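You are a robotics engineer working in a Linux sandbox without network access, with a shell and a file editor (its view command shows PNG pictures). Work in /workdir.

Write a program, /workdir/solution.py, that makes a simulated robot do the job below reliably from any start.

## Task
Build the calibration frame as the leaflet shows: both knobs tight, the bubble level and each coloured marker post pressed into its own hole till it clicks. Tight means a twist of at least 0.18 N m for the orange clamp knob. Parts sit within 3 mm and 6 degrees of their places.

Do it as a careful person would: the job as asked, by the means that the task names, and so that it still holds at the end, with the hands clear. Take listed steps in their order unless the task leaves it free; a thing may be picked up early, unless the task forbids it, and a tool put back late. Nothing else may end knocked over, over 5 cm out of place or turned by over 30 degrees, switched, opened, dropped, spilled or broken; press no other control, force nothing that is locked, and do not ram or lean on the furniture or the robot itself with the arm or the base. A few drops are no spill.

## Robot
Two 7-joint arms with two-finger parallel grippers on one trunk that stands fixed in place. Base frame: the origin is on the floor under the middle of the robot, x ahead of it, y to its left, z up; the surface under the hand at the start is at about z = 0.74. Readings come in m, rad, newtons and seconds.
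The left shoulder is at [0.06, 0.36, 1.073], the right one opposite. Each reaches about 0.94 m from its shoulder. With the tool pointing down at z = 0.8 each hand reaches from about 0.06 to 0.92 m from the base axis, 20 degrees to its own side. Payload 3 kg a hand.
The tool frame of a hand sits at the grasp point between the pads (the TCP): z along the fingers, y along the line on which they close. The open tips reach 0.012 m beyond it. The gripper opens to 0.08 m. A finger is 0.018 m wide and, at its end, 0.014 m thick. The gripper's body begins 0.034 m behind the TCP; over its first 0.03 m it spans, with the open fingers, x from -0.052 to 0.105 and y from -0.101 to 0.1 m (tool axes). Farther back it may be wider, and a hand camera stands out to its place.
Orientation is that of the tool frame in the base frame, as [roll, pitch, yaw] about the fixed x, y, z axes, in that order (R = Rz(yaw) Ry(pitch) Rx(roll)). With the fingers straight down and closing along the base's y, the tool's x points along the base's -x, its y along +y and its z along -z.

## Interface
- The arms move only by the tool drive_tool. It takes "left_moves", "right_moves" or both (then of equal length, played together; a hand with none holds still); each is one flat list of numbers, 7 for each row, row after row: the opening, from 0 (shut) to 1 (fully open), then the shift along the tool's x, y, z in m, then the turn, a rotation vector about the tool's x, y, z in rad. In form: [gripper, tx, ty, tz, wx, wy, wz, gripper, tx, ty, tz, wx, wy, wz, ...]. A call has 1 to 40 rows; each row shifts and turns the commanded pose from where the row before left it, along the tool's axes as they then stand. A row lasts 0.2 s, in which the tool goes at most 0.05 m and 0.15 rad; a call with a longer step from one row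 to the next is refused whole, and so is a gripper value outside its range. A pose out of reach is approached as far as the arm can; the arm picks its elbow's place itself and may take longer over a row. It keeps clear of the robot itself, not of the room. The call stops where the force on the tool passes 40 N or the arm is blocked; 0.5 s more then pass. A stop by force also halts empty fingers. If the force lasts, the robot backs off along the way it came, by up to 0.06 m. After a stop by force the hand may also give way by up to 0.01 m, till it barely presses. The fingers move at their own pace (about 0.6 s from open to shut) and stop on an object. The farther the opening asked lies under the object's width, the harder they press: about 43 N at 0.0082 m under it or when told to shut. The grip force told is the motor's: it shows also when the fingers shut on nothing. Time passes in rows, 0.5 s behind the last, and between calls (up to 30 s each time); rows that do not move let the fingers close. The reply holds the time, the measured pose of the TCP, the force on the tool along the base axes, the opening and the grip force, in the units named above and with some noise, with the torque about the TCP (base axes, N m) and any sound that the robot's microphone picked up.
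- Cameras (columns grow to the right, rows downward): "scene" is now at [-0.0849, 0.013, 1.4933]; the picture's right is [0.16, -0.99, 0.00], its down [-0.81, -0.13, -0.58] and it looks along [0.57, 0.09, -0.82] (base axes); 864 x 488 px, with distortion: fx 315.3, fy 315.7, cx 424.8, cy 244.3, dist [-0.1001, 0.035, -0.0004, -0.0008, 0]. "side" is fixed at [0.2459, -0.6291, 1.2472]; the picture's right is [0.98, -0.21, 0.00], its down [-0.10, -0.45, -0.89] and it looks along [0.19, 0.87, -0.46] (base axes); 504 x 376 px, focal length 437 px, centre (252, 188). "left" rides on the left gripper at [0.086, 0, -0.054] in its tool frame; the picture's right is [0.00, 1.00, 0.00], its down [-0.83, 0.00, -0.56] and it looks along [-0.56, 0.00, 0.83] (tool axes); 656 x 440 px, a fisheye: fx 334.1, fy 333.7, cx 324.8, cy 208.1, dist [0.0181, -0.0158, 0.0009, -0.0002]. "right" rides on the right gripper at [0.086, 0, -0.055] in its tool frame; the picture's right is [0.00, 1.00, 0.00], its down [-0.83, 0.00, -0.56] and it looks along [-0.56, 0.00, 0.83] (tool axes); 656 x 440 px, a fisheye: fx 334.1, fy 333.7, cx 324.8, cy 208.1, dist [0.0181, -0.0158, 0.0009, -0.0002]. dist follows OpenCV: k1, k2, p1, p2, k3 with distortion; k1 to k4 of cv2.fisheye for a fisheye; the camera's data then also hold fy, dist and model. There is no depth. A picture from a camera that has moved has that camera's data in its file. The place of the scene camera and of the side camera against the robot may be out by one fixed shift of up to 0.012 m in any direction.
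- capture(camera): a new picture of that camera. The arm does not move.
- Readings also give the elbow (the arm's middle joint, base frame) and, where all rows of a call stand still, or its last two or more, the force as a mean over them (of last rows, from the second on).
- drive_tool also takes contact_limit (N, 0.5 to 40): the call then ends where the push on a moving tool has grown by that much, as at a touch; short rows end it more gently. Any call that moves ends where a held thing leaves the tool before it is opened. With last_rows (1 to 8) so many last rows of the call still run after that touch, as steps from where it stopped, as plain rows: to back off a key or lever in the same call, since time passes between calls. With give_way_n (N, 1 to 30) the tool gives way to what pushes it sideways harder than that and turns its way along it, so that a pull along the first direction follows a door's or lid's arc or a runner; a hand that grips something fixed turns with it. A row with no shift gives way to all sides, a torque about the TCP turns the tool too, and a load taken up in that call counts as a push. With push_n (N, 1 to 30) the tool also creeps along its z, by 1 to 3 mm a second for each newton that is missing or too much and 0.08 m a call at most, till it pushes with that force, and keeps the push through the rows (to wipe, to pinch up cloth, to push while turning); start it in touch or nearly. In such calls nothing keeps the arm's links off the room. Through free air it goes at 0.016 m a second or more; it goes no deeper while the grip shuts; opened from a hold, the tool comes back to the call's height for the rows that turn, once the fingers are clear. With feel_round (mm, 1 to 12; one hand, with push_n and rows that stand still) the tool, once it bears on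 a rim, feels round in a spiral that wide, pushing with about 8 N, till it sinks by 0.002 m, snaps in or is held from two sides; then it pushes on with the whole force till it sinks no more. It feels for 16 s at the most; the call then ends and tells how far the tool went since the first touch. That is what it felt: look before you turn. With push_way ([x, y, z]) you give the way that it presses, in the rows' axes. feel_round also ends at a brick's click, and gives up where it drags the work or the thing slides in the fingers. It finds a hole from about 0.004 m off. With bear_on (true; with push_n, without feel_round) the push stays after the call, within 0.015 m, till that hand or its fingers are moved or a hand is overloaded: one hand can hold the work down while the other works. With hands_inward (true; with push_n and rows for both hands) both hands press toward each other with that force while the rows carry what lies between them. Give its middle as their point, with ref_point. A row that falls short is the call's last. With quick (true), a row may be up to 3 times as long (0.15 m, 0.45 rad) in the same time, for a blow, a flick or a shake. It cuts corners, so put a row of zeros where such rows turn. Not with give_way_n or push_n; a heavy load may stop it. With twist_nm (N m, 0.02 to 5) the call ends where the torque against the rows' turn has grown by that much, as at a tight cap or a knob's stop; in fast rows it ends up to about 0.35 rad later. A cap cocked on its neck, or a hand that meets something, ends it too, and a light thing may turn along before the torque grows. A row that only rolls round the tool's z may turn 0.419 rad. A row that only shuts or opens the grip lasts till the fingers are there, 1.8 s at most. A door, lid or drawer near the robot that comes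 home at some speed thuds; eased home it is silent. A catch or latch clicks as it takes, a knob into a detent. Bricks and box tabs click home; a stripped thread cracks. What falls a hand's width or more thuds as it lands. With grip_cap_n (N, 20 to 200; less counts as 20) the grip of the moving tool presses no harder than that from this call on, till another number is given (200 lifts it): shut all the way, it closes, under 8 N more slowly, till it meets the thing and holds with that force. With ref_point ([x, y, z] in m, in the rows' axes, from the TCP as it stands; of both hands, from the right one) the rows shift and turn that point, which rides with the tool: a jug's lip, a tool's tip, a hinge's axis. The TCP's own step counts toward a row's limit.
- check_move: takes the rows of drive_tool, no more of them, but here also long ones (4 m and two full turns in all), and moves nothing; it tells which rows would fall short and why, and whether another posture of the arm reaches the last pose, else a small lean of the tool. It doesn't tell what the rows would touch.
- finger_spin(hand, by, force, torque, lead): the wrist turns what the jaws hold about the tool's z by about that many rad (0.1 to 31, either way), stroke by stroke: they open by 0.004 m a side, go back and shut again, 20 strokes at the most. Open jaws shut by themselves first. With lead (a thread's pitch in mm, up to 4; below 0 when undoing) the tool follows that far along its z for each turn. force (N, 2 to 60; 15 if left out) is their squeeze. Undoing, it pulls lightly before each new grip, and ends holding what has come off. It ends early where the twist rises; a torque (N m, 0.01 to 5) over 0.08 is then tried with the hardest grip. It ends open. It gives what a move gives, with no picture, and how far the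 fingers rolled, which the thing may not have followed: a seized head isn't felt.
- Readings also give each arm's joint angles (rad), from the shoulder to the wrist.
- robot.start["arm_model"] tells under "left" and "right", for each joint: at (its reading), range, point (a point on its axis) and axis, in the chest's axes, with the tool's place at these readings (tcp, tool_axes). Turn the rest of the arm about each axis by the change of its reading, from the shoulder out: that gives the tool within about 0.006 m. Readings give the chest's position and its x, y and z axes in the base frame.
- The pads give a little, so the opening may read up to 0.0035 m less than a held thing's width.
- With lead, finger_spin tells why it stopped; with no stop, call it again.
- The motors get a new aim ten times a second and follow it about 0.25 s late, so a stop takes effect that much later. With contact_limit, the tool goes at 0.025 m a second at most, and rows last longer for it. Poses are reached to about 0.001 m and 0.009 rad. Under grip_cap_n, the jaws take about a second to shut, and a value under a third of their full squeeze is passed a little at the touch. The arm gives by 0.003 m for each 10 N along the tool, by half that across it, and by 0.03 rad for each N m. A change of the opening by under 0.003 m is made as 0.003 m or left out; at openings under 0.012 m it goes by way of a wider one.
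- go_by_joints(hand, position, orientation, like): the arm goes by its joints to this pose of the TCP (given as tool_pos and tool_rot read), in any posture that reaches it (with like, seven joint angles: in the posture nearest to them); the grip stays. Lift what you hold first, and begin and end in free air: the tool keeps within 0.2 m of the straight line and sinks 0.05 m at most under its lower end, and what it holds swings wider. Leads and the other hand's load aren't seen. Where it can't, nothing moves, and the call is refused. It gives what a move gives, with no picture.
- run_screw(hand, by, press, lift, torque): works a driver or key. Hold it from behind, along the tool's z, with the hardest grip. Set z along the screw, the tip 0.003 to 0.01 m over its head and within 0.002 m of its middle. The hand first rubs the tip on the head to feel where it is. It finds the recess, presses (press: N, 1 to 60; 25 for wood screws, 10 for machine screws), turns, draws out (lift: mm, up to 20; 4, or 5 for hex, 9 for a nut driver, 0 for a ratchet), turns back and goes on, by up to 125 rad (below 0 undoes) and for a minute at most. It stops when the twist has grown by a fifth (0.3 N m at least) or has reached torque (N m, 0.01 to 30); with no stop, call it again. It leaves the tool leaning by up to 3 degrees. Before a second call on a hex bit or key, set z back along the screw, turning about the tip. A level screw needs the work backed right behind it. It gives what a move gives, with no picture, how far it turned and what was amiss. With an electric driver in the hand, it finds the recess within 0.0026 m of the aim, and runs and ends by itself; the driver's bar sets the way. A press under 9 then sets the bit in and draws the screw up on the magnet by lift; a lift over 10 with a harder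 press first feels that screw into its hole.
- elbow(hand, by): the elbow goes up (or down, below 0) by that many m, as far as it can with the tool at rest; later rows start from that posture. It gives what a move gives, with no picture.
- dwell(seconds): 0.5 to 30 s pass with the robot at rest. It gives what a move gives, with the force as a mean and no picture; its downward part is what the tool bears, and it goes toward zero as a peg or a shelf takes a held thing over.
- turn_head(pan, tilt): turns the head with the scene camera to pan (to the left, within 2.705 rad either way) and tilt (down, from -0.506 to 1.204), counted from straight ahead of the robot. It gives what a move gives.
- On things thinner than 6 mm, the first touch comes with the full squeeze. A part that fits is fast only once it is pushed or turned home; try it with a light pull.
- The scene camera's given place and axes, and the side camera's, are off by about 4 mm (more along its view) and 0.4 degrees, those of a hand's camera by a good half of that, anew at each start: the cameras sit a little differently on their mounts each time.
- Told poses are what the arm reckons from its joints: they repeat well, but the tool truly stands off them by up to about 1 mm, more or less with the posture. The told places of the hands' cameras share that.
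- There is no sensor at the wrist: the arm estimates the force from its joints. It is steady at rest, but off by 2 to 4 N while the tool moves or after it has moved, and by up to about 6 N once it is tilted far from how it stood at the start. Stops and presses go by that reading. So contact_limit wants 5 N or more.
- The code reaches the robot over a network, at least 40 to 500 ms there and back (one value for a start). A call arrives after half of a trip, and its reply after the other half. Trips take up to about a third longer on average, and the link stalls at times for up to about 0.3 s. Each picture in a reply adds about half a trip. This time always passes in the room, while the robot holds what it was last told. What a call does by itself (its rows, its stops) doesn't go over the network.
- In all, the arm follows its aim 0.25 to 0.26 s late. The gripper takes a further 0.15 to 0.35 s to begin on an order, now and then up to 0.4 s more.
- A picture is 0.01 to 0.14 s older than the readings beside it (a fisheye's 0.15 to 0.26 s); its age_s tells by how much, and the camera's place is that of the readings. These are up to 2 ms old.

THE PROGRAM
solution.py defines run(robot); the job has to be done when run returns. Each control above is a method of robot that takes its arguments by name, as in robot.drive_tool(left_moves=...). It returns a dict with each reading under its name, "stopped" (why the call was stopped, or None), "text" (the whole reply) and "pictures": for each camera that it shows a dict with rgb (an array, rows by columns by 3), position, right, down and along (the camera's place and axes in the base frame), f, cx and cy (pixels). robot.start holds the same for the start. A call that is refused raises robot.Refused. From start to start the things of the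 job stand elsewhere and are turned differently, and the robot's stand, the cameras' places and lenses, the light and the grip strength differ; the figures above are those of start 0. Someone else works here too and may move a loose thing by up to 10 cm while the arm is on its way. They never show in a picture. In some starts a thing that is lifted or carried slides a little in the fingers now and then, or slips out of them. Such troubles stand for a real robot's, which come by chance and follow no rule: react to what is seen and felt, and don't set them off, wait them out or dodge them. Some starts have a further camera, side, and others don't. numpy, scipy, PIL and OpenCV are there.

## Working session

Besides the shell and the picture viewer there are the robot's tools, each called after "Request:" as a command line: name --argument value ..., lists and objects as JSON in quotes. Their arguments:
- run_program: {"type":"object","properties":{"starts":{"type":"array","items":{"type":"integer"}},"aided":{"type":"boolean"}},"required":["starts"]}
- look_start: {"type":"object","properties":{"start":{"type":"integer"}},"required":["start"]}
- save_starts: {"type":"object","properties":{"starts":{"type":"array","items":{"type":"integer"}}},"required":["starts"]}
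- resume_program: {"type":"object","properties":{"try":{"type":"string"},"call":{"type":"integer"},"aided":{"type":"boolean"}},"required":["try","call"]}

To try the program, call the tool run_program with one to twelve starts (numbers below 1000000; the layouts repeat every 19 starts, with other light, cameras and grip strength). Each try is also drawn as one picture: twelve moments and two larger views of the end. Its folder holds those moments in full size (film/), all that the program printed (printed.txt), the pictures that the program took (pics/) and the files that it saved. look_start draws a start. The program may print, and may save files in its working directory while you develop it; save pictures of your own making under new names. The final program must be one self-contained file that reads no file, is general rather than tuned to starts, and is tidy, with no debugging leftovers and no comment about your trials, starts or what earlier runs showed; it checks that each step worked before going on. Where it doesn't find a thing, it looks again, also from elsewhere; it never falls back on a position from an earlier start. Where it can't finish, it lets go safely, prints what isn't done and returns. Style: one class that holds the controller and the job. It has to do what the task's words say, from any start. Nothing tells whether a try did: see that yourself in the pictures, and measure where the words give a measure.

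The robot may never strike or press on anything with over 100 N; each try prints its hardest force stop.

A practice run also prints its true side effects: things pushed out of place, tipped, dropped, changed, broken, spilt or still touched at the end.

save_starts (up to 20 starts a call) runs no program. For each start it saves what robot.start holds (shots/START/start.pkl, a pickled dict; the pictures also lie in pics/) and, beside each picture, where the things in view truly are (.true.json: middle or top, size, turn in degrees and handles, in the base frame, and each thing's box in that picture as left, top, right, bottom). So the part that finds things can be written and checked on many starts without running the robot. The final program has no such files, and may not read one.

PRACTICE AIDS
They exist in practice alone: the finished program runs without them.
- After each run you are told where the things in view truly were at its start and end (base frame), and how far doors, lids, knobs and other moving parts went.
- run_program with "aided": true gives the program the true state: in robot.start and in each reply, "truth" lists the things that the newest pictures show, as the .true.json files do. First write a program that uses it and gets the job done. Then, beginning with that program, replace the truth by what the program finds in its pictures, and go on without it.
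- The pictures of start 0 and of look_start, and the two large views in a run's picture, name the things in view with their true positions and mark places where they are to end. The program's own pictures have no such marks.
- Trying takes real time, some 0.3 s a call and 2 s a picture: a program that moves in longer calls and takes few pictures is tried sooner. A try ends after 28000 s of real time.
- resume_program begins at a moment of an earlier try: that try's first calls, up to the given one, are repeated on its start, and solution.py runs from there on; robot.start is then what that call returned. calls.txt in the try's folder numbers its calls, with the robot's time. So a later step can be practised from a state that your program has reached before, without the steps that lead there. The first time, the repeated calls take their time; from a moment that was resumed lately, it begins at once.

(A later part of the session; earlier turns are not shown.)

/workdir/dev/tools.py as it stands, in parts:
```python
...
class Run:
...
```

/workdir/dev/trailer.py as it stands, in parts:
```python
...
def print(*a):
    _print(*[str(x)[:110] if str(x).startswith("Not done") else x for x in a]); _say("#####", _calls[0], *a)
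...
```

```bash
cd /workdir; cut -c1-170 runs/043_start102/log.txt | head -90; python - <<'E'
exec(open('/workdir/dev/tools.py').read())
r=Run('043_start102'); last=None
for n,p in enumerate(r.pics):
    t=[(x['centre'],x['tilt'],x['yaw']) for x in p[4] or [] if 'level' in x['name']]
    if t and t!=last: print(n,t); last=t
E
```

```text
2 916s survey()
   level <[514.3, -101.4, 759.6] y180 t0> -0.9999999878248598
39 984s set_aside(level)
39 984s  take(level,plan(35.8 right right w0.026))
      fit p10 fallen 0.67 [-0.9, -0.8, -0.0] [0.0, 0.0, -0.0]
47    lower(right,0.7573,0.0050,[-0.0, -0.0001, 1.0]) -> 0.0004  z=17.7 F=[-5.7, 0.2, 0.4] o=40.0 g=0.1
49   close_on(right,<[507.7, -101.6, 757.3] y-6 t45>,.) -> None  z=17.6 F=[-4.9, 0.0, 0.1] o=24.8 g=30.0
50 1034s  put_down(<[472.7, -85.9, 759.0] y57 t70>,plan(35.8 right right w0.026))
57   lower(right,0.7630) -> -0.0000  z=23.0 F=[-1.5, 0.3, 0.7] o=24.8 g=29.7
59 1052s   survey()
   level <[469.0, -93.8, 751.9] y127 t89> -0.013660483484219332
96 1123s set_aside(level)
96 1123s  take(level,plan(9.3 right right w0.026))
      fit p21 fallen 0.47 [-0.7, 1.9, -0.0] [0.0, -0.0, -3.4]
      fit p21 fallen 0.27 [2.6, 2.4, 0.0] [0.0, 0.0, 0.0]
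      fit p21 fallen 0.38 [0.7, -0.8, -0.0] [-0.0, -0.0, -0.0]
      fit p21 fallen 0.17 [3.8, -3.7, -0.0] [0.0, 0.0, -0.0]
      fit p21 fallen 0.21 [-1.5, 0.7, -0.0] [-0.0, 0.0, 0.0]
      fit p21 fallen 0.34 [-2.2, 2.4, -0.0] [0.0, 0.0, -1.0]
      fit p21 fallen 0.23 [-2.6, -2.4, -0.0] [0.0, 0.0, -0.2]
      fit p21 fallen 0.32 [-2.2, 3.0, -0.0] [0.0, 0.0, -1.3]
      fit p21 fallen 0.29 [-2.1, -2.0, -0.0] [-0.0, 0.0, -1.5]
      fit p21 fallen 0.24 [-1.6, -2.1, -0.0] [0.0, -0.0, 0.7]
      fit p21 fallen 0.54 [1.2, -2.3, -0.0] [0.0, -0.0, 6.6]
      fit p21 fallen 0.26 [-0.9, -3.4, -0.0] [-0.0, 0.0, 0.8]
      fit p21 fallen 0.33 [2.0, 2.8, 0.0] [-0.0, 0.0, -2.0]
      fit p21 fallen 0.26 [-0.2, -0.8, -0.0] [0.0, 0.0, -0.1]
      fit p21 fallen 0.27 [-1.4, -2.7, -0.0] [-0.0, -0.0, 0.8]
      fit p21 fallen 0.27 [4.1, -2.1, 0.0] [0.0, 0.0, 2.8]
      fit p22 fallen 0.41 [2.1, 1.9, -0.0] [0.0, -0.0, -1.3]
      fit p22 fallen 0.54 [4.3, 0.2, -0.0] [0.0, -0.0, -0.0]
      fit p22 fallen 0.54 [8.0, -0.9, -0.0] [0.0, -0.0, -0.0]
      fit p22 fallen 0.54 [5.3, 3.5, -0.0] [0.0, -0.0, -0.0]
      fit p22 fallen 0.43 [-1.4, 3.5, -0.0] [0.0, 0.0, 0.0]
      fit p22 fallen 0.48 [0.9, 4.0, -0.0] [0.0, 0.0, 0.0]
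      fit p22 fallen 0.25 [-5.0, -1.4, -0.0] [-0.0, 0.0, 0.8]
      fit p22 fallen 0.28 [5.1, -0.9, 0.0] [0.0, -0.0, 0.4]
      fit p22 fallen 0.35 [-2.5, 4.0, -0.0] [-0.0, 0.0, -0.2]
      fit p22 fallen 0.43 [-7.3, -7.0, -0.0] [0.0, -0.0, 6.2]
      fit p22 fallen 0.43 [5.2, 1.4, -0.0] [0.0, -0.0, 4.8]
      fit p22 fallen 0.41 [5.2, 1.0, -0.0] [0.0, -0.0, 5.0]
      fit p22 fallen 0.41 [-7.4, -0.7, -0.0] [0.0, -0.0, 5.9]
      fit p22 fallen 0.07 [3.2, 5.1, 0.0] [0.0, -0.0, -0.2]
      fit p22 fallen 0.40 [6.1, 2.1, 0.0] [0.0, -0.0, -4.4]
      fit p22 fallen 0.32 [-1.1, -7.2, -0.0] [0.0, -0.0, -0.8]
   level <[476.7, -82.9, 760.0] y180 t0> -0.9999999998863104
103 1157s set_aside(level)
103 1157s  take(level,plan(35.6 right right w0.026))
      fit p23 fallen 0.53 [0.6, -1.3, 0.0] [-0.0, -0.0, -0.0]
      fit p23 fallen 0.53 [-0.1, 0.4, 0.0] [-0.0, -0.0, -0.0]
      fit p23 fallen 0.52 [0.9, 2.3, 0.0] [-0.0, -0.0, -0.0]
      fit p23 fallen 0.27 [-4.0, -2.0, -0.0] [-0.0, -0.0, -0.6]
      fit p23 fallen 0.30 [-0.3, 0.7, -0.0] [0.0, -0.0, 1.4]
      fit p23 fallen 0.27 [-3.8, 3.0, 0.0] [-0.0, -0.0, -0.9]
      fit p23 fallen 0.27 [-1.1, 1.5, 0.0] [0.0, -0.0, 1.8]
      fit p23 fallen 0.55 [-5.7, -2.6, 0.0] [0.0, -0.0, 9.2]
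      fit p23 fallen 0.28 [2.0, -2.3, -0.0] [0.0, -0.0, 0.4]
      fit p23 fallen 0.55 [1.8, 3.4, 0.0] [-0.0, 0.0, 9.2]
      fit p23 fallen 0.55 [-0.7, 3.9, 0.0] [-0.0, 0.0, 9.1]
      fit p23 fallen 0.40 [-2.7, -7.2, -0.0] [-0.0, 0.0, -13.4]
      fit p23 fallen 0.53 [-0.5, 2.6, 0.0] [-0.0, 0.0, -17.5]
      fit p23 fallen 0.52 [1.0, 2.6, 0.0] [-0.0, 0.0, -17.5]
      fit p23 fallen 0.27 [-2.9, -2.2, -0.0] [-0.0, -0.0, 0.1]
      fit p23 fallen 0.32 [-0.7, 1.7, -0.0] [0.0, -0.0, -0.4]
111    lower(right,0.7574,0.0050,[-0.0, 0.0, 1.0]) -> 0.0001  z=17.5 F=[-2.9, -0.8, 2.4] o=39.6 g=0.0
##### 113 Setback: the right jaws did not shut on the part as planned.
113 1173s free_hands()
116 1179s survey()
   level <[465.5, -83.7, 754.6] y29 t88> 0.033296377921504194
153 1247s set_aside(level)
153 1247s  take(level,plan(7.9 left left w0.026))
      fit p34 fallen 0.85 [2.8, -4.8, -0.1] [-0.0, 0.0, 11.3]
   level <[469.3, -90.1, 754.5] y40 t88> 0.03317535570959267
157 1280s set_aside(level)
157 1280s  drag(level)
      fit p35 fallen 0.65 [-1.9, -1.5, -0.0] [0.0, -0.0, -0.4]
168   lower(right,0.7769,0.0050) -> 0.0009  z=37.8 F=[-2.4, -1.7, 5.7] o=0.0 g=17.5
      fit p36 fallen 0.01 [0.0, 0.0, 0.0] [-0.0, -0.0, 0.0]
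      fit p36 fallen 0.31 [5.0, -2.9, 0.0] [-0.0, 0.0, 0.0]
      fit p36 fallen 0.34 [-2.9, 1.6, -0.0] [0.0, 0.0, -0.0]
      fit p36 fallen 0.43 [4.8, 2.3, 0.0] [0.0, 0.0, 0.0]
      fit p36 fallen 0.42 [-0.5, 2.5, -0.0] [0.0, 0.0, 0.0]
      fit p36 fallen 0.25 [-4.3, 0.0, -0.0] [0.0, 0.0, -0.3]
      fit p36 fallen 0.31 [-0.3, -1.5, -0.0] [-0.0, 0.0, 1.8]
      fit p36 fallen 0.26 [-2.8, -3.7, -0.0] [-0.0, 0.0, 0.6]
      fit p36 fallen 0.26 [1.3, -1.1, -0.0] [0.0, -0.0, 0.9]
      fit p36 fallen 0.27 [-0.3, 0.7, 0.0] [0.0, -0.0, -0.2]
      fit p36 fallen 0.62 [-1.5, 5.3, -0.0] [0.0, -0.0, 4.3]
      fit p36 fallen 0.37 [3.4, -1.7, -0.0] [0.0, -0.0, 1.6]
      fit p36 fallen 0.27 [-1.2, 1.9, -0.0] [-0.0, 0.0, -0.7]
0 [([0.513, -0.103, 0.75], 180, -71.0)]
11 [([0.474, -0.086, 0.753], 90, 130.0)]
24 [([0.475, -0.086, 0.753], 90, 129.0)]
36 [([0.479, -0.094, 0.753], 90, 126.0)]
38 [([0.478, -0.082, 0.753], 90, 80.0)]
49 [([0.474, 0.181, 0.75], 0, 90.0)]
60 [([0.594, 0.153, 0.79], 1, 105.0)]
61 [([0.593, 0.152, 0.764], 0, 105.0)]
```

```bash
cd /workdir; ls dev | head -100; wc -l dev/a_model.py dev/b_vision.py dev/c_plan.py dev/d_robot.py; cat dev/build.sh; cat dev/trailer.py; cat dev/m_lev.py
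```

```text
a_model.py
b_vision.py
bak7
bak8
base.py
build.sh
c.py
c_plan.py
cam.py
d_robot.py
ed.py
g1.py
g2.py
g3.py
g4.py
geo.py
layouts.py
m_arm.py
m_chaos.py
m_knob.py
m_lev.py
m_play.py
m_posts.py
m_res.py
par1.pkl
par2.pkl
par3.pkl
s.py
t1.py
t10.py
t11.py
t12.py
t13.py
t14.py
t15.py
t16.py
t17.py
t18.py
t19.py
t2.py
t20.py
t21.py
t22.py
t23.py
t24.py
t25.py
t26.py
t27.py
t28.py
t29.py
t3.py
t30.py
t31.py
t32.py
t33.py
t34.py
t35.py
t36.py
t37.py
t38.py
t39.py
t4.py
t40.py
t5.py
t6.py
t7.py
t8.py
t9.py
tools.py
trailer.py
v.py
z.py
  401 dev/a_model.py
  519 dev/b_vision.py
  356 dev/c_plan.py
  618 dev/d_robot.py
 1894 total
#!/bin/bash
cd /workdir
cat dev/a_model.py dev/b_vision.py dev/c_plan.py dev/d_robot.py > solution.py
if [ "$1" != final ]; then cat dev/trailer.py >> solution.py; [ -n "$1" ] && cat "$1" >> solution.py; fi
python -c "import solution" && wc -l solution.py


# ======== development trailer
import sys as _sys, pickle as _pk, time as _tm, traceback as _tb
_L = []
_STOP = globals().get("_STOP", {})
def _say(*a):
    _L.append(" ".join(str(x) for x in a))
def _f(v):
    if isinstance(v, np.ndarray):
        if v.shape == (4, 4): return "<%s y%.0f t%.0f>" % (np.round(v[:3, 3] * 1000, 1).tolist(), np.degrees(yaw_of(v)), np.degrees(np.arccos(min(1, abs(v[2, 2])))))
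        return str(np.round(v, 4).tolist())
    if isinstance(v, (float, np.floating)): return "%.4f" % v
    if isinstance(v, Plan): return "plan(%.1f %s %s w%s)" % (v.cost, v.picker, v.placer, v.grip.width)
    if isinstance(v, (str, int, bool, type(None), np.bool_)): return str(v)
    return "."
_depth = [0]; _calls = [0]; _pics = []; _events = []
def _wrap(name, enter):
    old = getattr(FrameBuilder, name)
    def new(self, *a, **k):
        head = " " * _depth[0] + name + "(" + ",".join(_f(x) for x in a) + ")"
        if enter: _say("%d %.0fs" % (_calls[0], self.reading["time"]), head)
        _depth[0] += 1
        try: r = old(self, *a, **k)
        finally: _depth[0] -= 1
        if not enter:
            h = a[0] if a and isinstance(a[0], str) and a[0] in HANDS else None
            x = "" if not h else " z=%.1f F=%s o=%.1f g=%s" % (1000 * (self.height(h) - TABLE), self.reading[h + "_ft_force"], 1000 * self.reading[h + "_opening"], self.reading[h + "_finger_force"])
            if name == "resists":
                if _L[-1].startswith("  tw"): _L[-1] += " %d" % r
                else: _say("  tw %d" % r)
            else: _say("%d" % _calls[0], head, "->", _f(r), x)
        return r
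    setattr(FrameBuilder, name, new)
for _n in "survey take hand_over put_down set_aside drag lay_anywhere fit_held press_from_above confirm tighten free_hands give_up".split(): _wrap(_n, True)
for _n in "lower press measure_load resists close_on".split(): _wrap(_n, False)
_fit = fit; _quiet = [False]
_fh = find_held
def find_held(views, name, tool, expected, play):
    r = _fh(views, name, tool, expected, play); d = inverse(tool) @ r[1] @ inverse(expected) @ tool
    _say("      held p%d" % views[0].number, name, "%.2f" % r[0], np.round((carry(d, PAD) - PAD) * 1000, 1).tolist(), np.round(np.degrees(turn_of(d)), 1).tolist())
    _events.append(([v.number for v in views], {name: expected}, {}, (), dict(centre=carry(tool, PAD), tool=tool, play=play), (r[0], {name: r[1]})))
    return r
_hf = held_fit
def held_fit(views, name, start, slack, centre):
    r = _hf(views, name, start, slack, centre)
    if _sys._getframe(1).f_code.co_name == "sink_by_sight":
        tool = views[0].tool; tr = [x for x in _truth[0] or [] if name.split()[0] in x["name"] and "post" in x["name"]]
        _say("      pin p%d" % views[0].number, name, "%.2f" % r[0], np.round((inverse(tool) @ r[1] - inverse(tool) @ start)[:3, 3] * 1000, 1).tolist(), "at", np.round((inverse(tool) @ r[1])[:3, 3] * 1000, 1).tolist(), "tilt %.1f" % np.degrees(np.arccos(r[1][2, 2])), tr and tr[0]["tilt"])
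        _events.append(([v.number for v in views], {name: start}, {}, (), dict(centre=centre, tool=tool), (r[0], {name: r[1]})))
    return r
def fit(views, parts, others, *a, **k):
    r = _fit(views, parts, others, *a, **k)
    if len(views) <= 2:
        n = list(parts)[0]; d = (carry(r[1][n], middle_of(n)) - carry(parts[n], middle_of(n))) * 1000
        _say("      fit p%d" % views[0].number, "+".join(x[:6] for x in parts), "%.2f" % r[0], np.round(d, 1).tolist(), np.round(np.degrees(turn_of(r[1][n] @ inverse(parts[n]))), 1).tolist())
        _events.append(([v.number for v in views], parts, dict(others), a, k, r))
    return r
_mv = make_view
def make_view(picture, fix, blockers, table=None):
    v = _mv(picture, fix, blockers, table); v.number = len(_pics)
    _pics.append((picture, fix, [(t, [tuple(x) for x in s]) for t, s in blockers], table, _truth[0]))
    return v
_truth = [None]; _states = []
SETBACKS = 10
class _Robot:
    def __init__(s, r): s.r = r; s.start = r.start; s.Refused = r.Refused
    def __getattr__(s, name):
        def call(**k):
            _calls[0] += 1
            r = getattr(s.r, name)(**k)
            if r.get("truth"): _truth[0] = r["truth"]
            if name != "capture": _states.append((_calls[0], name, k, {a: b for a, b in r.items() if a not in ("pictures", "truth")}))
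            ex = [l.split("; the commanded")[0] for l in r["text"].split("\n") if not l.startswith(("time", "left", "right", "chest", "head", "stops so")) and "changed by as much" not in l and not ("twist_nm" in k and "stopped" in l and ("twist" in l or "torque" in l))]
            if name != "capture" and ex: _say("   !", _calls[0], ex)
            return r
        return call
_print = print
def print(*a):
    _print(*[str(x)[:110] if str(x).startswith("Not done") else x for x in a]); _say("#####", _calls[0], *a)
def run(robot):
    b = FrameBuilder(_Robot(robot)); t = _tm.time()
    try:
        globals().get("_main", lambda b: b.run())(b)
    except Exception:
        print(_tb.format_exc()[-900:])
    finally:
        _print("calls", _calls[0], "pics", len(_pics), "sim %.0f real %.0f cpu %.0f" % (b.reading["time"], _tm.time() - t, _tm.process_time()), "asides", sum("set_aside" in l for l in _L))
        open("log.txt", "w").write("\n".join(_L) + "\n")
        _pk.dump(_states, open("states.pkl", "wb"))
        _pk.dump((_pics, _events, b.scene and vars(b.scene), b.fixes, b.table_colours), open("data.pkl", "wb"))
def _main(b):
    b.placed = set(PARTS[:4]); b.tight = list(KNOBS)
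    for h in HANDS: b.jaws(h, 0.05)
    old = b.advance
    def advance():
        if "level" in b.scene.fitted: raise KeyError("done")
        _say("   level", _f(b.scene.poses.get("level")), b.scene.poses["level"][2, 2] if "level" in b.scene.poses else "")
        old()
    b.advance = advance
    try: b.run()
    except KeyError as e: _print(e)
SETBACKS = 5
```

```bash
cd /workdir; cat dev/a_model.py
```

```text
"""Builds the calibration frame: corner piece, two arms, two knobs, bubble level and five posts.

The hand cameras find every part by fitting a model of it to their pictures. The corner piece is
put where both arms can work on the whole frame, and the parts follow in the leaflet's order.
Lengths are in metres, angles in radians, and poses are 4 x 4 matrices.
"""
from collections import namedtuple
from contextlib import suppress
from functools import lru_cache
from itertools import product
from types import SimpleNamespace

import cv2
import numpy as np
from scipy.ndimage import distance_transform_edt, gaussian_filter1d
from scipy.spatial import cKDTree
from scipy.spatial.transform import Rotation

TABLE = 0.74
HANDS = ("left", "right")
SIDE = {"left": 1, "right": -1}
OTHER = {"left": "right", "right": "left"}
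EX, EY, EZ = np.eye(3)
SAME = np.eye(4)
DOWN = np.diag([-1.0, 1.0, -1.0, 1.0])
SPINS = np.arange(24) * np.pi / 12


def changed(record, **values):
    return SimpleNamespace(**vars(record) | values)


def without(poses, name):
    return {other: frame for other, frame in poses.items() if other != name}


# ---------------------------------------------------------------- poses

def pose(place=(0, 0, 0), turn=(0, 0, 0)):
    """A pose from a place and either a rotation vector or a matrix of axes."""
    out = np.eye(4)
    turn = np.asarray(turn, float)
    out[:3, :3] = turn if turn.ndim == 2 else cv2.Rodrigues(turn)[0]
    out[:3, 3] = place
    return out


def flat(x, y, z, yaw=0.0):
    """Level poses; the arguments may be arrays."""
    x, y, z, yaw = np.broadcast_arrays(x, y, z, yaw)
    out = np.tile(SAME, x.shape + (1, 1))
    out[..., 0, 0] = out[..., 1, 1] = np.cos(yaw)
    out[..., 0, 1], out[..., 1, 0] = -np.sin(yaw), np.sin(yaw)
    out[..., :3, 3] = np.stack([x, y, z], -1)
    return out


def inverse(frames):
    return np.linalg.inv(frames)


def moved(frames, shift):
    out = frames.copy()
    out[..., :3, 3] += shift
    return out


def carry(frames, points):
    """Points given in one or many frames, in the axes those frames are given in."""
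    points = np.asarray(points, float)
    origins = frames[..., :3, 3] if points.ndim == 1 else frames[..., None, :3, 3]
    return points @ np.swapaxes(frames[..., :3, :3], -1, -2) + origins


def turn_of(frame):
    return Rotation.from_matrix(frame[:3, :3]).as_rotvec()


def yaw_of(frames):
    return np.arctan2(frames[..., 1, 0], frames[..., 0, 0])


def lean_of(frame):
    return np.arccos(np.clip(frame[2, 2], -1, 1))


def is_upright(frame):
    return frame[2, 2] > 0.7


def norm(vectors):
    return np.sqrt(np.square(vectors).sum(-1))


def unit(vectors):
    return vectors / (norm(vectors)[..., None] + 1e-12)


def wrap(angle):
    return (angle + np.pi) % (2 * np.pi) - np.pi


def gap_between(first, second):
    """How far two poses are apart, with a turn counted at a finger's length."""
    return norm(first[:3, 3] - second[:3, 3]) + 0.04 * norm(turn_of(inverse(first) @ second))


def ramp(value, zero, one):
    return np.clip((value - zero) / (one - zero), 0, 1)


def grid(*axes):
    return np.stack(np.meshgrid(*axes, indexing="ij"), -1).reshape(-1, len(axes))


def spokes(count, first=0.0, last=2 * np.pi):
    angles = first + (np.arange(count) + 0.5) * (last - first) / count
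    return np.stack([np.cos(angles), np.sin(angles), 0 * angles], 1)


# ---------------------------------------------------------------- solids

Solid = namedtuple("Solid", "kind centre half colour")
ROUND_AXES = {"box": 0, "rod": 2, "ball": 3}


def box(x, y, z, colour=None):
    limits = np.sort([x, y, z], axis=1)
    return Solid("box", limits.mean(1), np.diff(limits)[:, 0] / 2, colour)


def rod(radius, low, high, colour=None, x=0.0, y=0.0):
    half = np.array([radius, radius, (high - low) / 2])
    return Solid("rod", np.array([x, y, (low + high) / 2]), half, colour)


def ball(radius, z, colour=None):
    return Solid("ball", z * EZ, np.full(3, radius), colour)


def span(solid, eye, rays, grow):
    """Where the rays from the eye enter and leave the solid; they miss it if not near < far."""
    start, half, axes = eye - solid.centre, solid.half + grow, ROUND_AXES[solid.kind]
    rays = np.where(np.abs(rays) < 1e-9, 1e-9, rays)
    low, high = (-half - start) / rays, (half - start) / rays
    near, far = np.minimum(low, high).max(-1), np.maximum(low, high).min(-1)
    if axes:
        rays, start = rays[..., :axes], start[:axes]
        a, b = (rays * rays).sum(-1), rays @ start
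        root = np.sqrt(np.maximum(b * b - a * (start @ start - half[0] ** 2), 0))
        near, far = np.maximum(near, (-b - root) / a), np.minimum(far, (-b + root) / a)
    return near, far


def hidden(points, eye, blockers, grow=0.0015):
    """Which points lie behind one of the (pose, solids) blockers as seen from the eye."""
    out = np.zeros(points.shape[:-1], bool)
    for frame, solids in blockers:
        start, rays = (eye - frame[:3, 3]) @ frame[:3, :3], (points - eye) @ frame[:3, :3]
        for solid in solids:
            near, far = span(solid, start, rays, grow)
            out |= (near < far) & (near < 1) & (near > 0)
    return out


def distance(solid, points):
    """Distance of points from the solid, zero inside it."""
    offset = np.abs(points - solid.centre)
    if solid.kind == "ball":
        return np.maximum(norm(offset) - solid.half[0], 0)
    if solid.kind == "rod":
        offset = np.stack([norm(offset[..., :2]), offset[..., 2]], -1)
    return norm(np.maximum(offset - solid.half[-offset.shape[-1]:], 0))


def skin(solid, pitch, grow=0.0):
    """Points on the surface of the solid."""
    half, axes = solid.half + grow, ROUND_AXES[solid.kind]
    points = grid(*(np.linspace(-h, h, int(2 * h / pitch) + 2) for h in half))
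    points = points[np.isclose(np.abs(points), half).any(1)]
    if axes:
        points[:, :axes] = unit(points[:, :axes]) * np.abs(points[:, :axes]).max(1, keepdims=True)
    return points + solid.centre


# ---------------------------------------------------------------- the kit

Mark = namedtuple("Mark", "colour points along outward")
Probe = namedtuple("Probe", "colour points test")
Shape = namedtuple("Shape", "solids marks probes rests")

PLATE, SOCKET_TOP, BAR_TOP, STUD_TOP = 0.014, 0.022, 0.026, 0.037
DOWEL, STUD, BAR_START, BAR_HALF = 0.037, 0.069, 0.024, 0.013
HUB, WHEEL, KNOB_HEIGHT, LEVEL_HEIGHT = 0.004, 0.0274, 0.013, 0.020
PITCH, THREAD, TIGHT = 0.001, 0.006, 0.18
PIN, COLLAR, BALL = 0.0095, 0.026, 0.0095
RACK_TOP, RACK_HOLES = 0.014, 0.048 * np.arange(-2, 3)
ARMS = {"long arm": (0.245, 0.0), "short arm": (0.175, np.pi / 2)}
KNOBS = {"first knob": "long arm", "second knob": "short arm"}
POSTS = {"green post": ("short arm", 0.118, 0.058), "red post": ("short arm", 0.158, 0.093),
         "yellow post": ("long arm", 0.175, 0.070), "white post": ("long arm", 0.125, 0.081),
         "blue post": ("long arm", 0.228, 0.106)}
STEPS = (("long arm",), ("short arm",), tuple(KNOBS), ("level",), ("green post", "red post"),
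         ("yellow post", "blue post", "white post"))
PARTS = sum(STEPS, ())
LEAFLETS = ("leaflet", "other leaflet")


def circle(colour, centre, radius, directions, side=1):
    """A level arc with the colour inside it, or outside it if side is -1."""
    return Mark(colour, centre + radius * directions, np.cross(EZ, directions), side * directions)


def line(colour, start, end, outward):
    """A straight edge with the colour on the side away from outward."""
    start, end = np.array(start, float), np.array(end, float)
    count = int(np.clip(norm(end - start) / 0.003, 3, 30))
    points = start + np.linspace(0.06, 0.94, count)[:, None] * (end - start)
    return Mark(colour, points, np.tile(unit(end - start), (count, 1)), np.tile(outward, (count, 1)))


def outline(colour, corners, z):
    corners = np.array([(x, y, z) for x, y in corners])
    return [line(colour, a, b, np.cross(unit(b - a), EZ)) for a, b in zip(corners, np.roll(corners, -1, 0))]


def patch(colour, points):
    """Points that have to show the colour."""
    return Probe(colour, np.array(points, float)[:, None], "has")


def halo(colour, marks, every, gap):
    """Places beside the edges that must not show the colour both at their top and on the table."""
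    points = np.vstack([(mark.points + gap * mark.outward)[every // 3::every] for mark in marks])
    return Probe(colour, np.stack([points, points * (1, 1, 0)], 1), "lacks")


def colour_of(post):
    return post.split()[0]


def by_ball(post):
    """Whether a post's stem is too short for the pads."""
    return POSTS[post][2] < 0.066


def corner_shape():
    solids = [box((-0.025, 0.086), (-0.025, 0.025), (0, PLATE)), box((-0.025, 0.025), (0.025, 0.086), (0, PLATE)),
              box((0.025, 0.0375), (0.025, 0.0375), (0, PLATE)), rod(0.0185, PLATE, SOCKET_TOP)]
    for x, y in np.eye(2):
        solids += [rod(0.003, PLATE, SOCKET_TOP, None, x * DOWEL, y * DOWEL),
                   rod(0.003, PLATE, STUD_TOP, None, x * STUD, y * STUD)]
    marks = outline("grey", [(-0.025, -0.025), (0.086, -0.025), (0.086, 0.025), (0.05, 0.025),
                             (0.025, 0.05), (0.025, 0.086), (-0.025, 0.086)], PLATE)
    leg = grid((0.019, 0.05, 0.08, -0.019), (0.019, -0.019), [PLATE])
    probes = [patch("grey", np.vstack([leg, leg[2:6, [1, 0, 2]]])), halo("grey", marks, 8, 0.006)]
    return Shape(solids, marks, probes, [SAME])


def arm_shape(name):
    end, wide = ARMS[name][0], (-BAR_HALF, BAR_HALF)
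    feet = (0.095, end - 0.007)
    solids = [box((BAR_START, end), wide, (PLATE, BAR_TOP), "black")]
    solids += [box((x - 0.006, x + 0.006), wide, (0, PLATE), "black") for x in feet]
    marks, rings = [], []
    for post, (arm, x, _) in POSTS.items():
        if arm == name:
            centre = np.array([x, 0, BAR_TOP])
            ends = np.vstack([spokes(8, -0.8, 0.8), -spokes(8, -0.8, 0.8)])
            marks += [circle("bright", centre, 0.0084, spokes(28), -1), circle("bright", centre, 0.0107, ends)]
            rings.append(patch(colour_of(post), centre + 0.0095 * spokes(6)))
    bar = grid(np.roll(np.linspace(BAR_START + 0.006, end - 0.004, 7), -2), (-0.007, 0.007), [0.02])
    sides = outline("black", [(BAR_START, -BAR_HALF), (end, -BAR_HALF), (end, BAR_HALF), (BAR_START, BAR_HALF)], BAR_TOP)
    rests = [SAME, *(pose(BAR_HALF * EZ, roll * EX) for roll in (-np.pi / 2, np.pi / 2)), pose(BAR_TOP * EZ, np.pi * EX)]
    soles = grid(np.add.outer(feet, (-0.004, 0.004)).ravel(), (-0.0105, 0.0105), [0.002])
    probes = [patch("black", bar), halo("black", sides, 5, 0.006), patch("dark", soles)]
    return Shape(solids, marks, probes + rings, rests)


def post_shape(name):
    length, colour = POSTS[name][2], colour_of(name)
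    solids = [rod(0.0073, PIN, COLLAR, colour), rod(0.004, COLLAR, length - 2 * BALL + 0.001, colour),
              ball(BALL, length - BALL, "pearl"), rod(0.0028, 0, PIN)]
    body = np.r_[0.018, 0.013, 0.023, np.linspace(0.03, length - 0.024, 3)]
    around = 0.016 * spokes(6) + (COLLAR + length - 2 * BALL) / 2 * EZ
    probes = [patch(colour, body[:, None] * EZ), patch("grey", (length - BALL) * EZ + 0.005 * spokes(4)),
              Probe(colour.replace("white", "grey"), around[:, None], "lacks")]
    slope = (BALL - 0.0073) / (length - BALL - PIN)
    return Shape(solids, [], probes, [pose((0.0073 - slope * PIN) * EZ, (np.pi / 2 - slope) * EY)])


def knob_shape():
    top = KNOB_HEIGHT * EZ
    probes = [patch("orange", top + 0.009 * spokes(8)), halo("orange", [circle("", top, WHEEL / 2, spokes(8))], 1, 0.005)]
    solids = [rod(WHEEL / 2, HUB, KNOB_HEIGHT, "orange"), rod(0.009, 0, HUB)]
    return Shape(solids, [circle("black", top, 0.0031, spokes(12))], probes, [SAME])


def level_shape():
    vial = circle("lime", LEVEL_HEIGHT * EZ, 0.0105, spokes(36))
    face = Probe("lime", (LEVEL_HEIGHT * EZ + 0.007 * spokes(8))[:, None], "faces")
    probes = [face, halo("lime", [vial], 4, 0.005)]
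    return Shape([rod(0.013, 0, LEVEL_HEIGHT)], [vial], probes, [SAME])


def fallen_level_shape():
    """On its back or side, the level shows mostly its white housing."""
    level, back, side = level_shape(), pose(LEVEL_HEIGHT * EZ, np.pi * EY), pose(0.013 * EZ, np.pi / 2 * EY)
    tops = np.stack([0.008 * spokes(8), 0.006 * spokes(8)[:, ::-1] + (-0.012, 0, 0.01)], 1)
    probes = [Probe("grey", tops, "has"), halo("grey", level.marks, 4, 0.01), level.probes[0]]
    return Shape([rod(0.013, 0, LEVEL_HEIGHT, "pearl")], level.marks, probes, [back, *flat(0, 0, 0, SPINS[::2]) @ side])


def rack_shape():
    sides = outline("wood", [(-0.128, -0.019), (0.128, -0.019), (0.128, 0.019), (-0.128, 0.019)], RACK_TOP)
    probes = [patch("wood", grid((0.024, -0.122, -0.072, 0.072, 0.122), (-0.012, 0.012), [RACK_TOP])),
              halo("wood", sides, 6, 0.006)]
    return Shape([box((-0.128, 0.128), (-0.019, 0.019), (0, RACK_TOP), "wood")], [], probes, [SAME])


def leaflet_shape():
    """The sheet stands along z of its own frame and rests leaning back."""
    marks = [line("grey", (0, y, 0), (0, y + 0.14, 0), -EZ) for y in (-0.21, -0.07, 0.07)]
    marks += [line("grey", (0, y, 0), (0, y, 0.12), np.sign(y) * EY) for y in (-0.21, 0.21)]
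    foot = grid([0], np.roll(np.linspace(-0.2, 0.2, 11), 6), [0.01])
    flank = grid([0], (-0.2, 0.2), (0.01, 0.04, 0.07))
    before = foot - (0.007, 0, 0.02)
    probes = [Probe("grey", np.stack([foot, before], 1), "step"), patch("table", before),
              Probe("grey", np.stack([flank, flank * (1, 1.11, 1)], 1), "step")]
    return Shape([box((0, 0.004), (-0.21, 0.21), (0, 0.33))], marks, probes, [pose(turn=0.61 * EY)])


def pads_shape():
    """The edges of the dark pads of a wide open hand, in the tool's frame turned upside down."""
    marks = []
    for side in (-1, 1):
        flip = np.array([1, side, 1])
        for start, end, outward in (((-0.009, 0.0491, 0.004), (-0.009, 0.049, -0.008), EY),
                                    ((0.007, 0.0483, 0.0052), (-0.006, 0.0483, 0.0052), EY),
                                    ((-0.009, 0.043, -0.0095), (-0.009, 0.048, -0.0095), -EZ)):
            marks.append(line("dark", flip * start, flip * end, flip * outward))
    return Shape([], marks, [], [])


SHAPES = {"corner": corner_shape(), "level": level_shape(), "fallen level": fallen_level_shape(),
          "rack": rack_shape(), "pads": pads_shape(),
          **{name: arm_shape(name) for name in ARMS}, **{name: knob_shape() for name in KNOBS},
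          **{name: post_shape(name) for name in POSTS}, **{name: leaflet_shape() for name in LEAFLETS}}


@lru_cache(None)
def cloud(name, pitch=0.005):
    return np.vstack([skin(solid, pitch) for solid in SHAPES[name].solids])


@lru_cache(None)
def middle_of(name):
    return cloud(name).mean(0) if name in ARMS or name == "corner" else cloud(name).mean(0) * EZ


def base_of(name):
    """The part that this one is fitted to."""
    return POSTS[name][0] if name in POSTS else "corner"


def seat_of(name):
    """Where a part belongs, in the frame of the part it is fitted to."""
    if name in ARMS:
        return flat(0, 0, 0, ARMS[name][1])
    if name in POSTS:
        return pose((POSTS[name][1], 0, BAR_TOP - PIN))
    if name in KNOBS:
        return seat_of(KNOBS[name]) @ pose((STUD, 0, BAR_TOP))
    return pose(PLATE * EZ)


def assembled(corner, names=PARTS):
    """The poses of the corner piece and of these parts once they are fitted."""
    poses = {"corner": corner}
    for name in PARTS:
        poses[name] = poses[base_of(name)] @ seat_of(name)
    return {name: poses[name] for name in ("corner", *names)}


PAD = 0.0035 * EZ


def finger_solids(opening):
    solids = []
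    for side in (-1, 1):
        gap = side * opening / 2
        solids += [box((-0.009, 0.009), (gap, gap + side * 0.014), (-0.005, 0.012)),
                   box((-0.01, 0.01), (gap + side * 0.008, gap + side * 0.021), (-0.015, -0.005)),
                   box((-0.011, 0.011), (gap + side * 0.011, gap + side * 0.027), (-0.034, -0.015))]
    return solids


PALM = [box((-0.021, 0.021), (-0.104, 0.104), (-0.05, -0.034)), box((-0.031, 0.031), (-0.104, 0.104), (-0.125, -0.05)),
        box((-0.053, -0.02), (-0.019, 0.019), (-0.083, -0.043)), box((-0.047, 0.047), (-0.09, 0.09), (-0.165, -0.105)),
        rod(0.055, -0.3, -0.165)]
CAMERA = [box((0.07, 0.112), (-0.017, 0.017), (-0.082, -0.046)), box((0.025, 0.08), (-0.006, 0.006), (-0.098, -0.066))]
```

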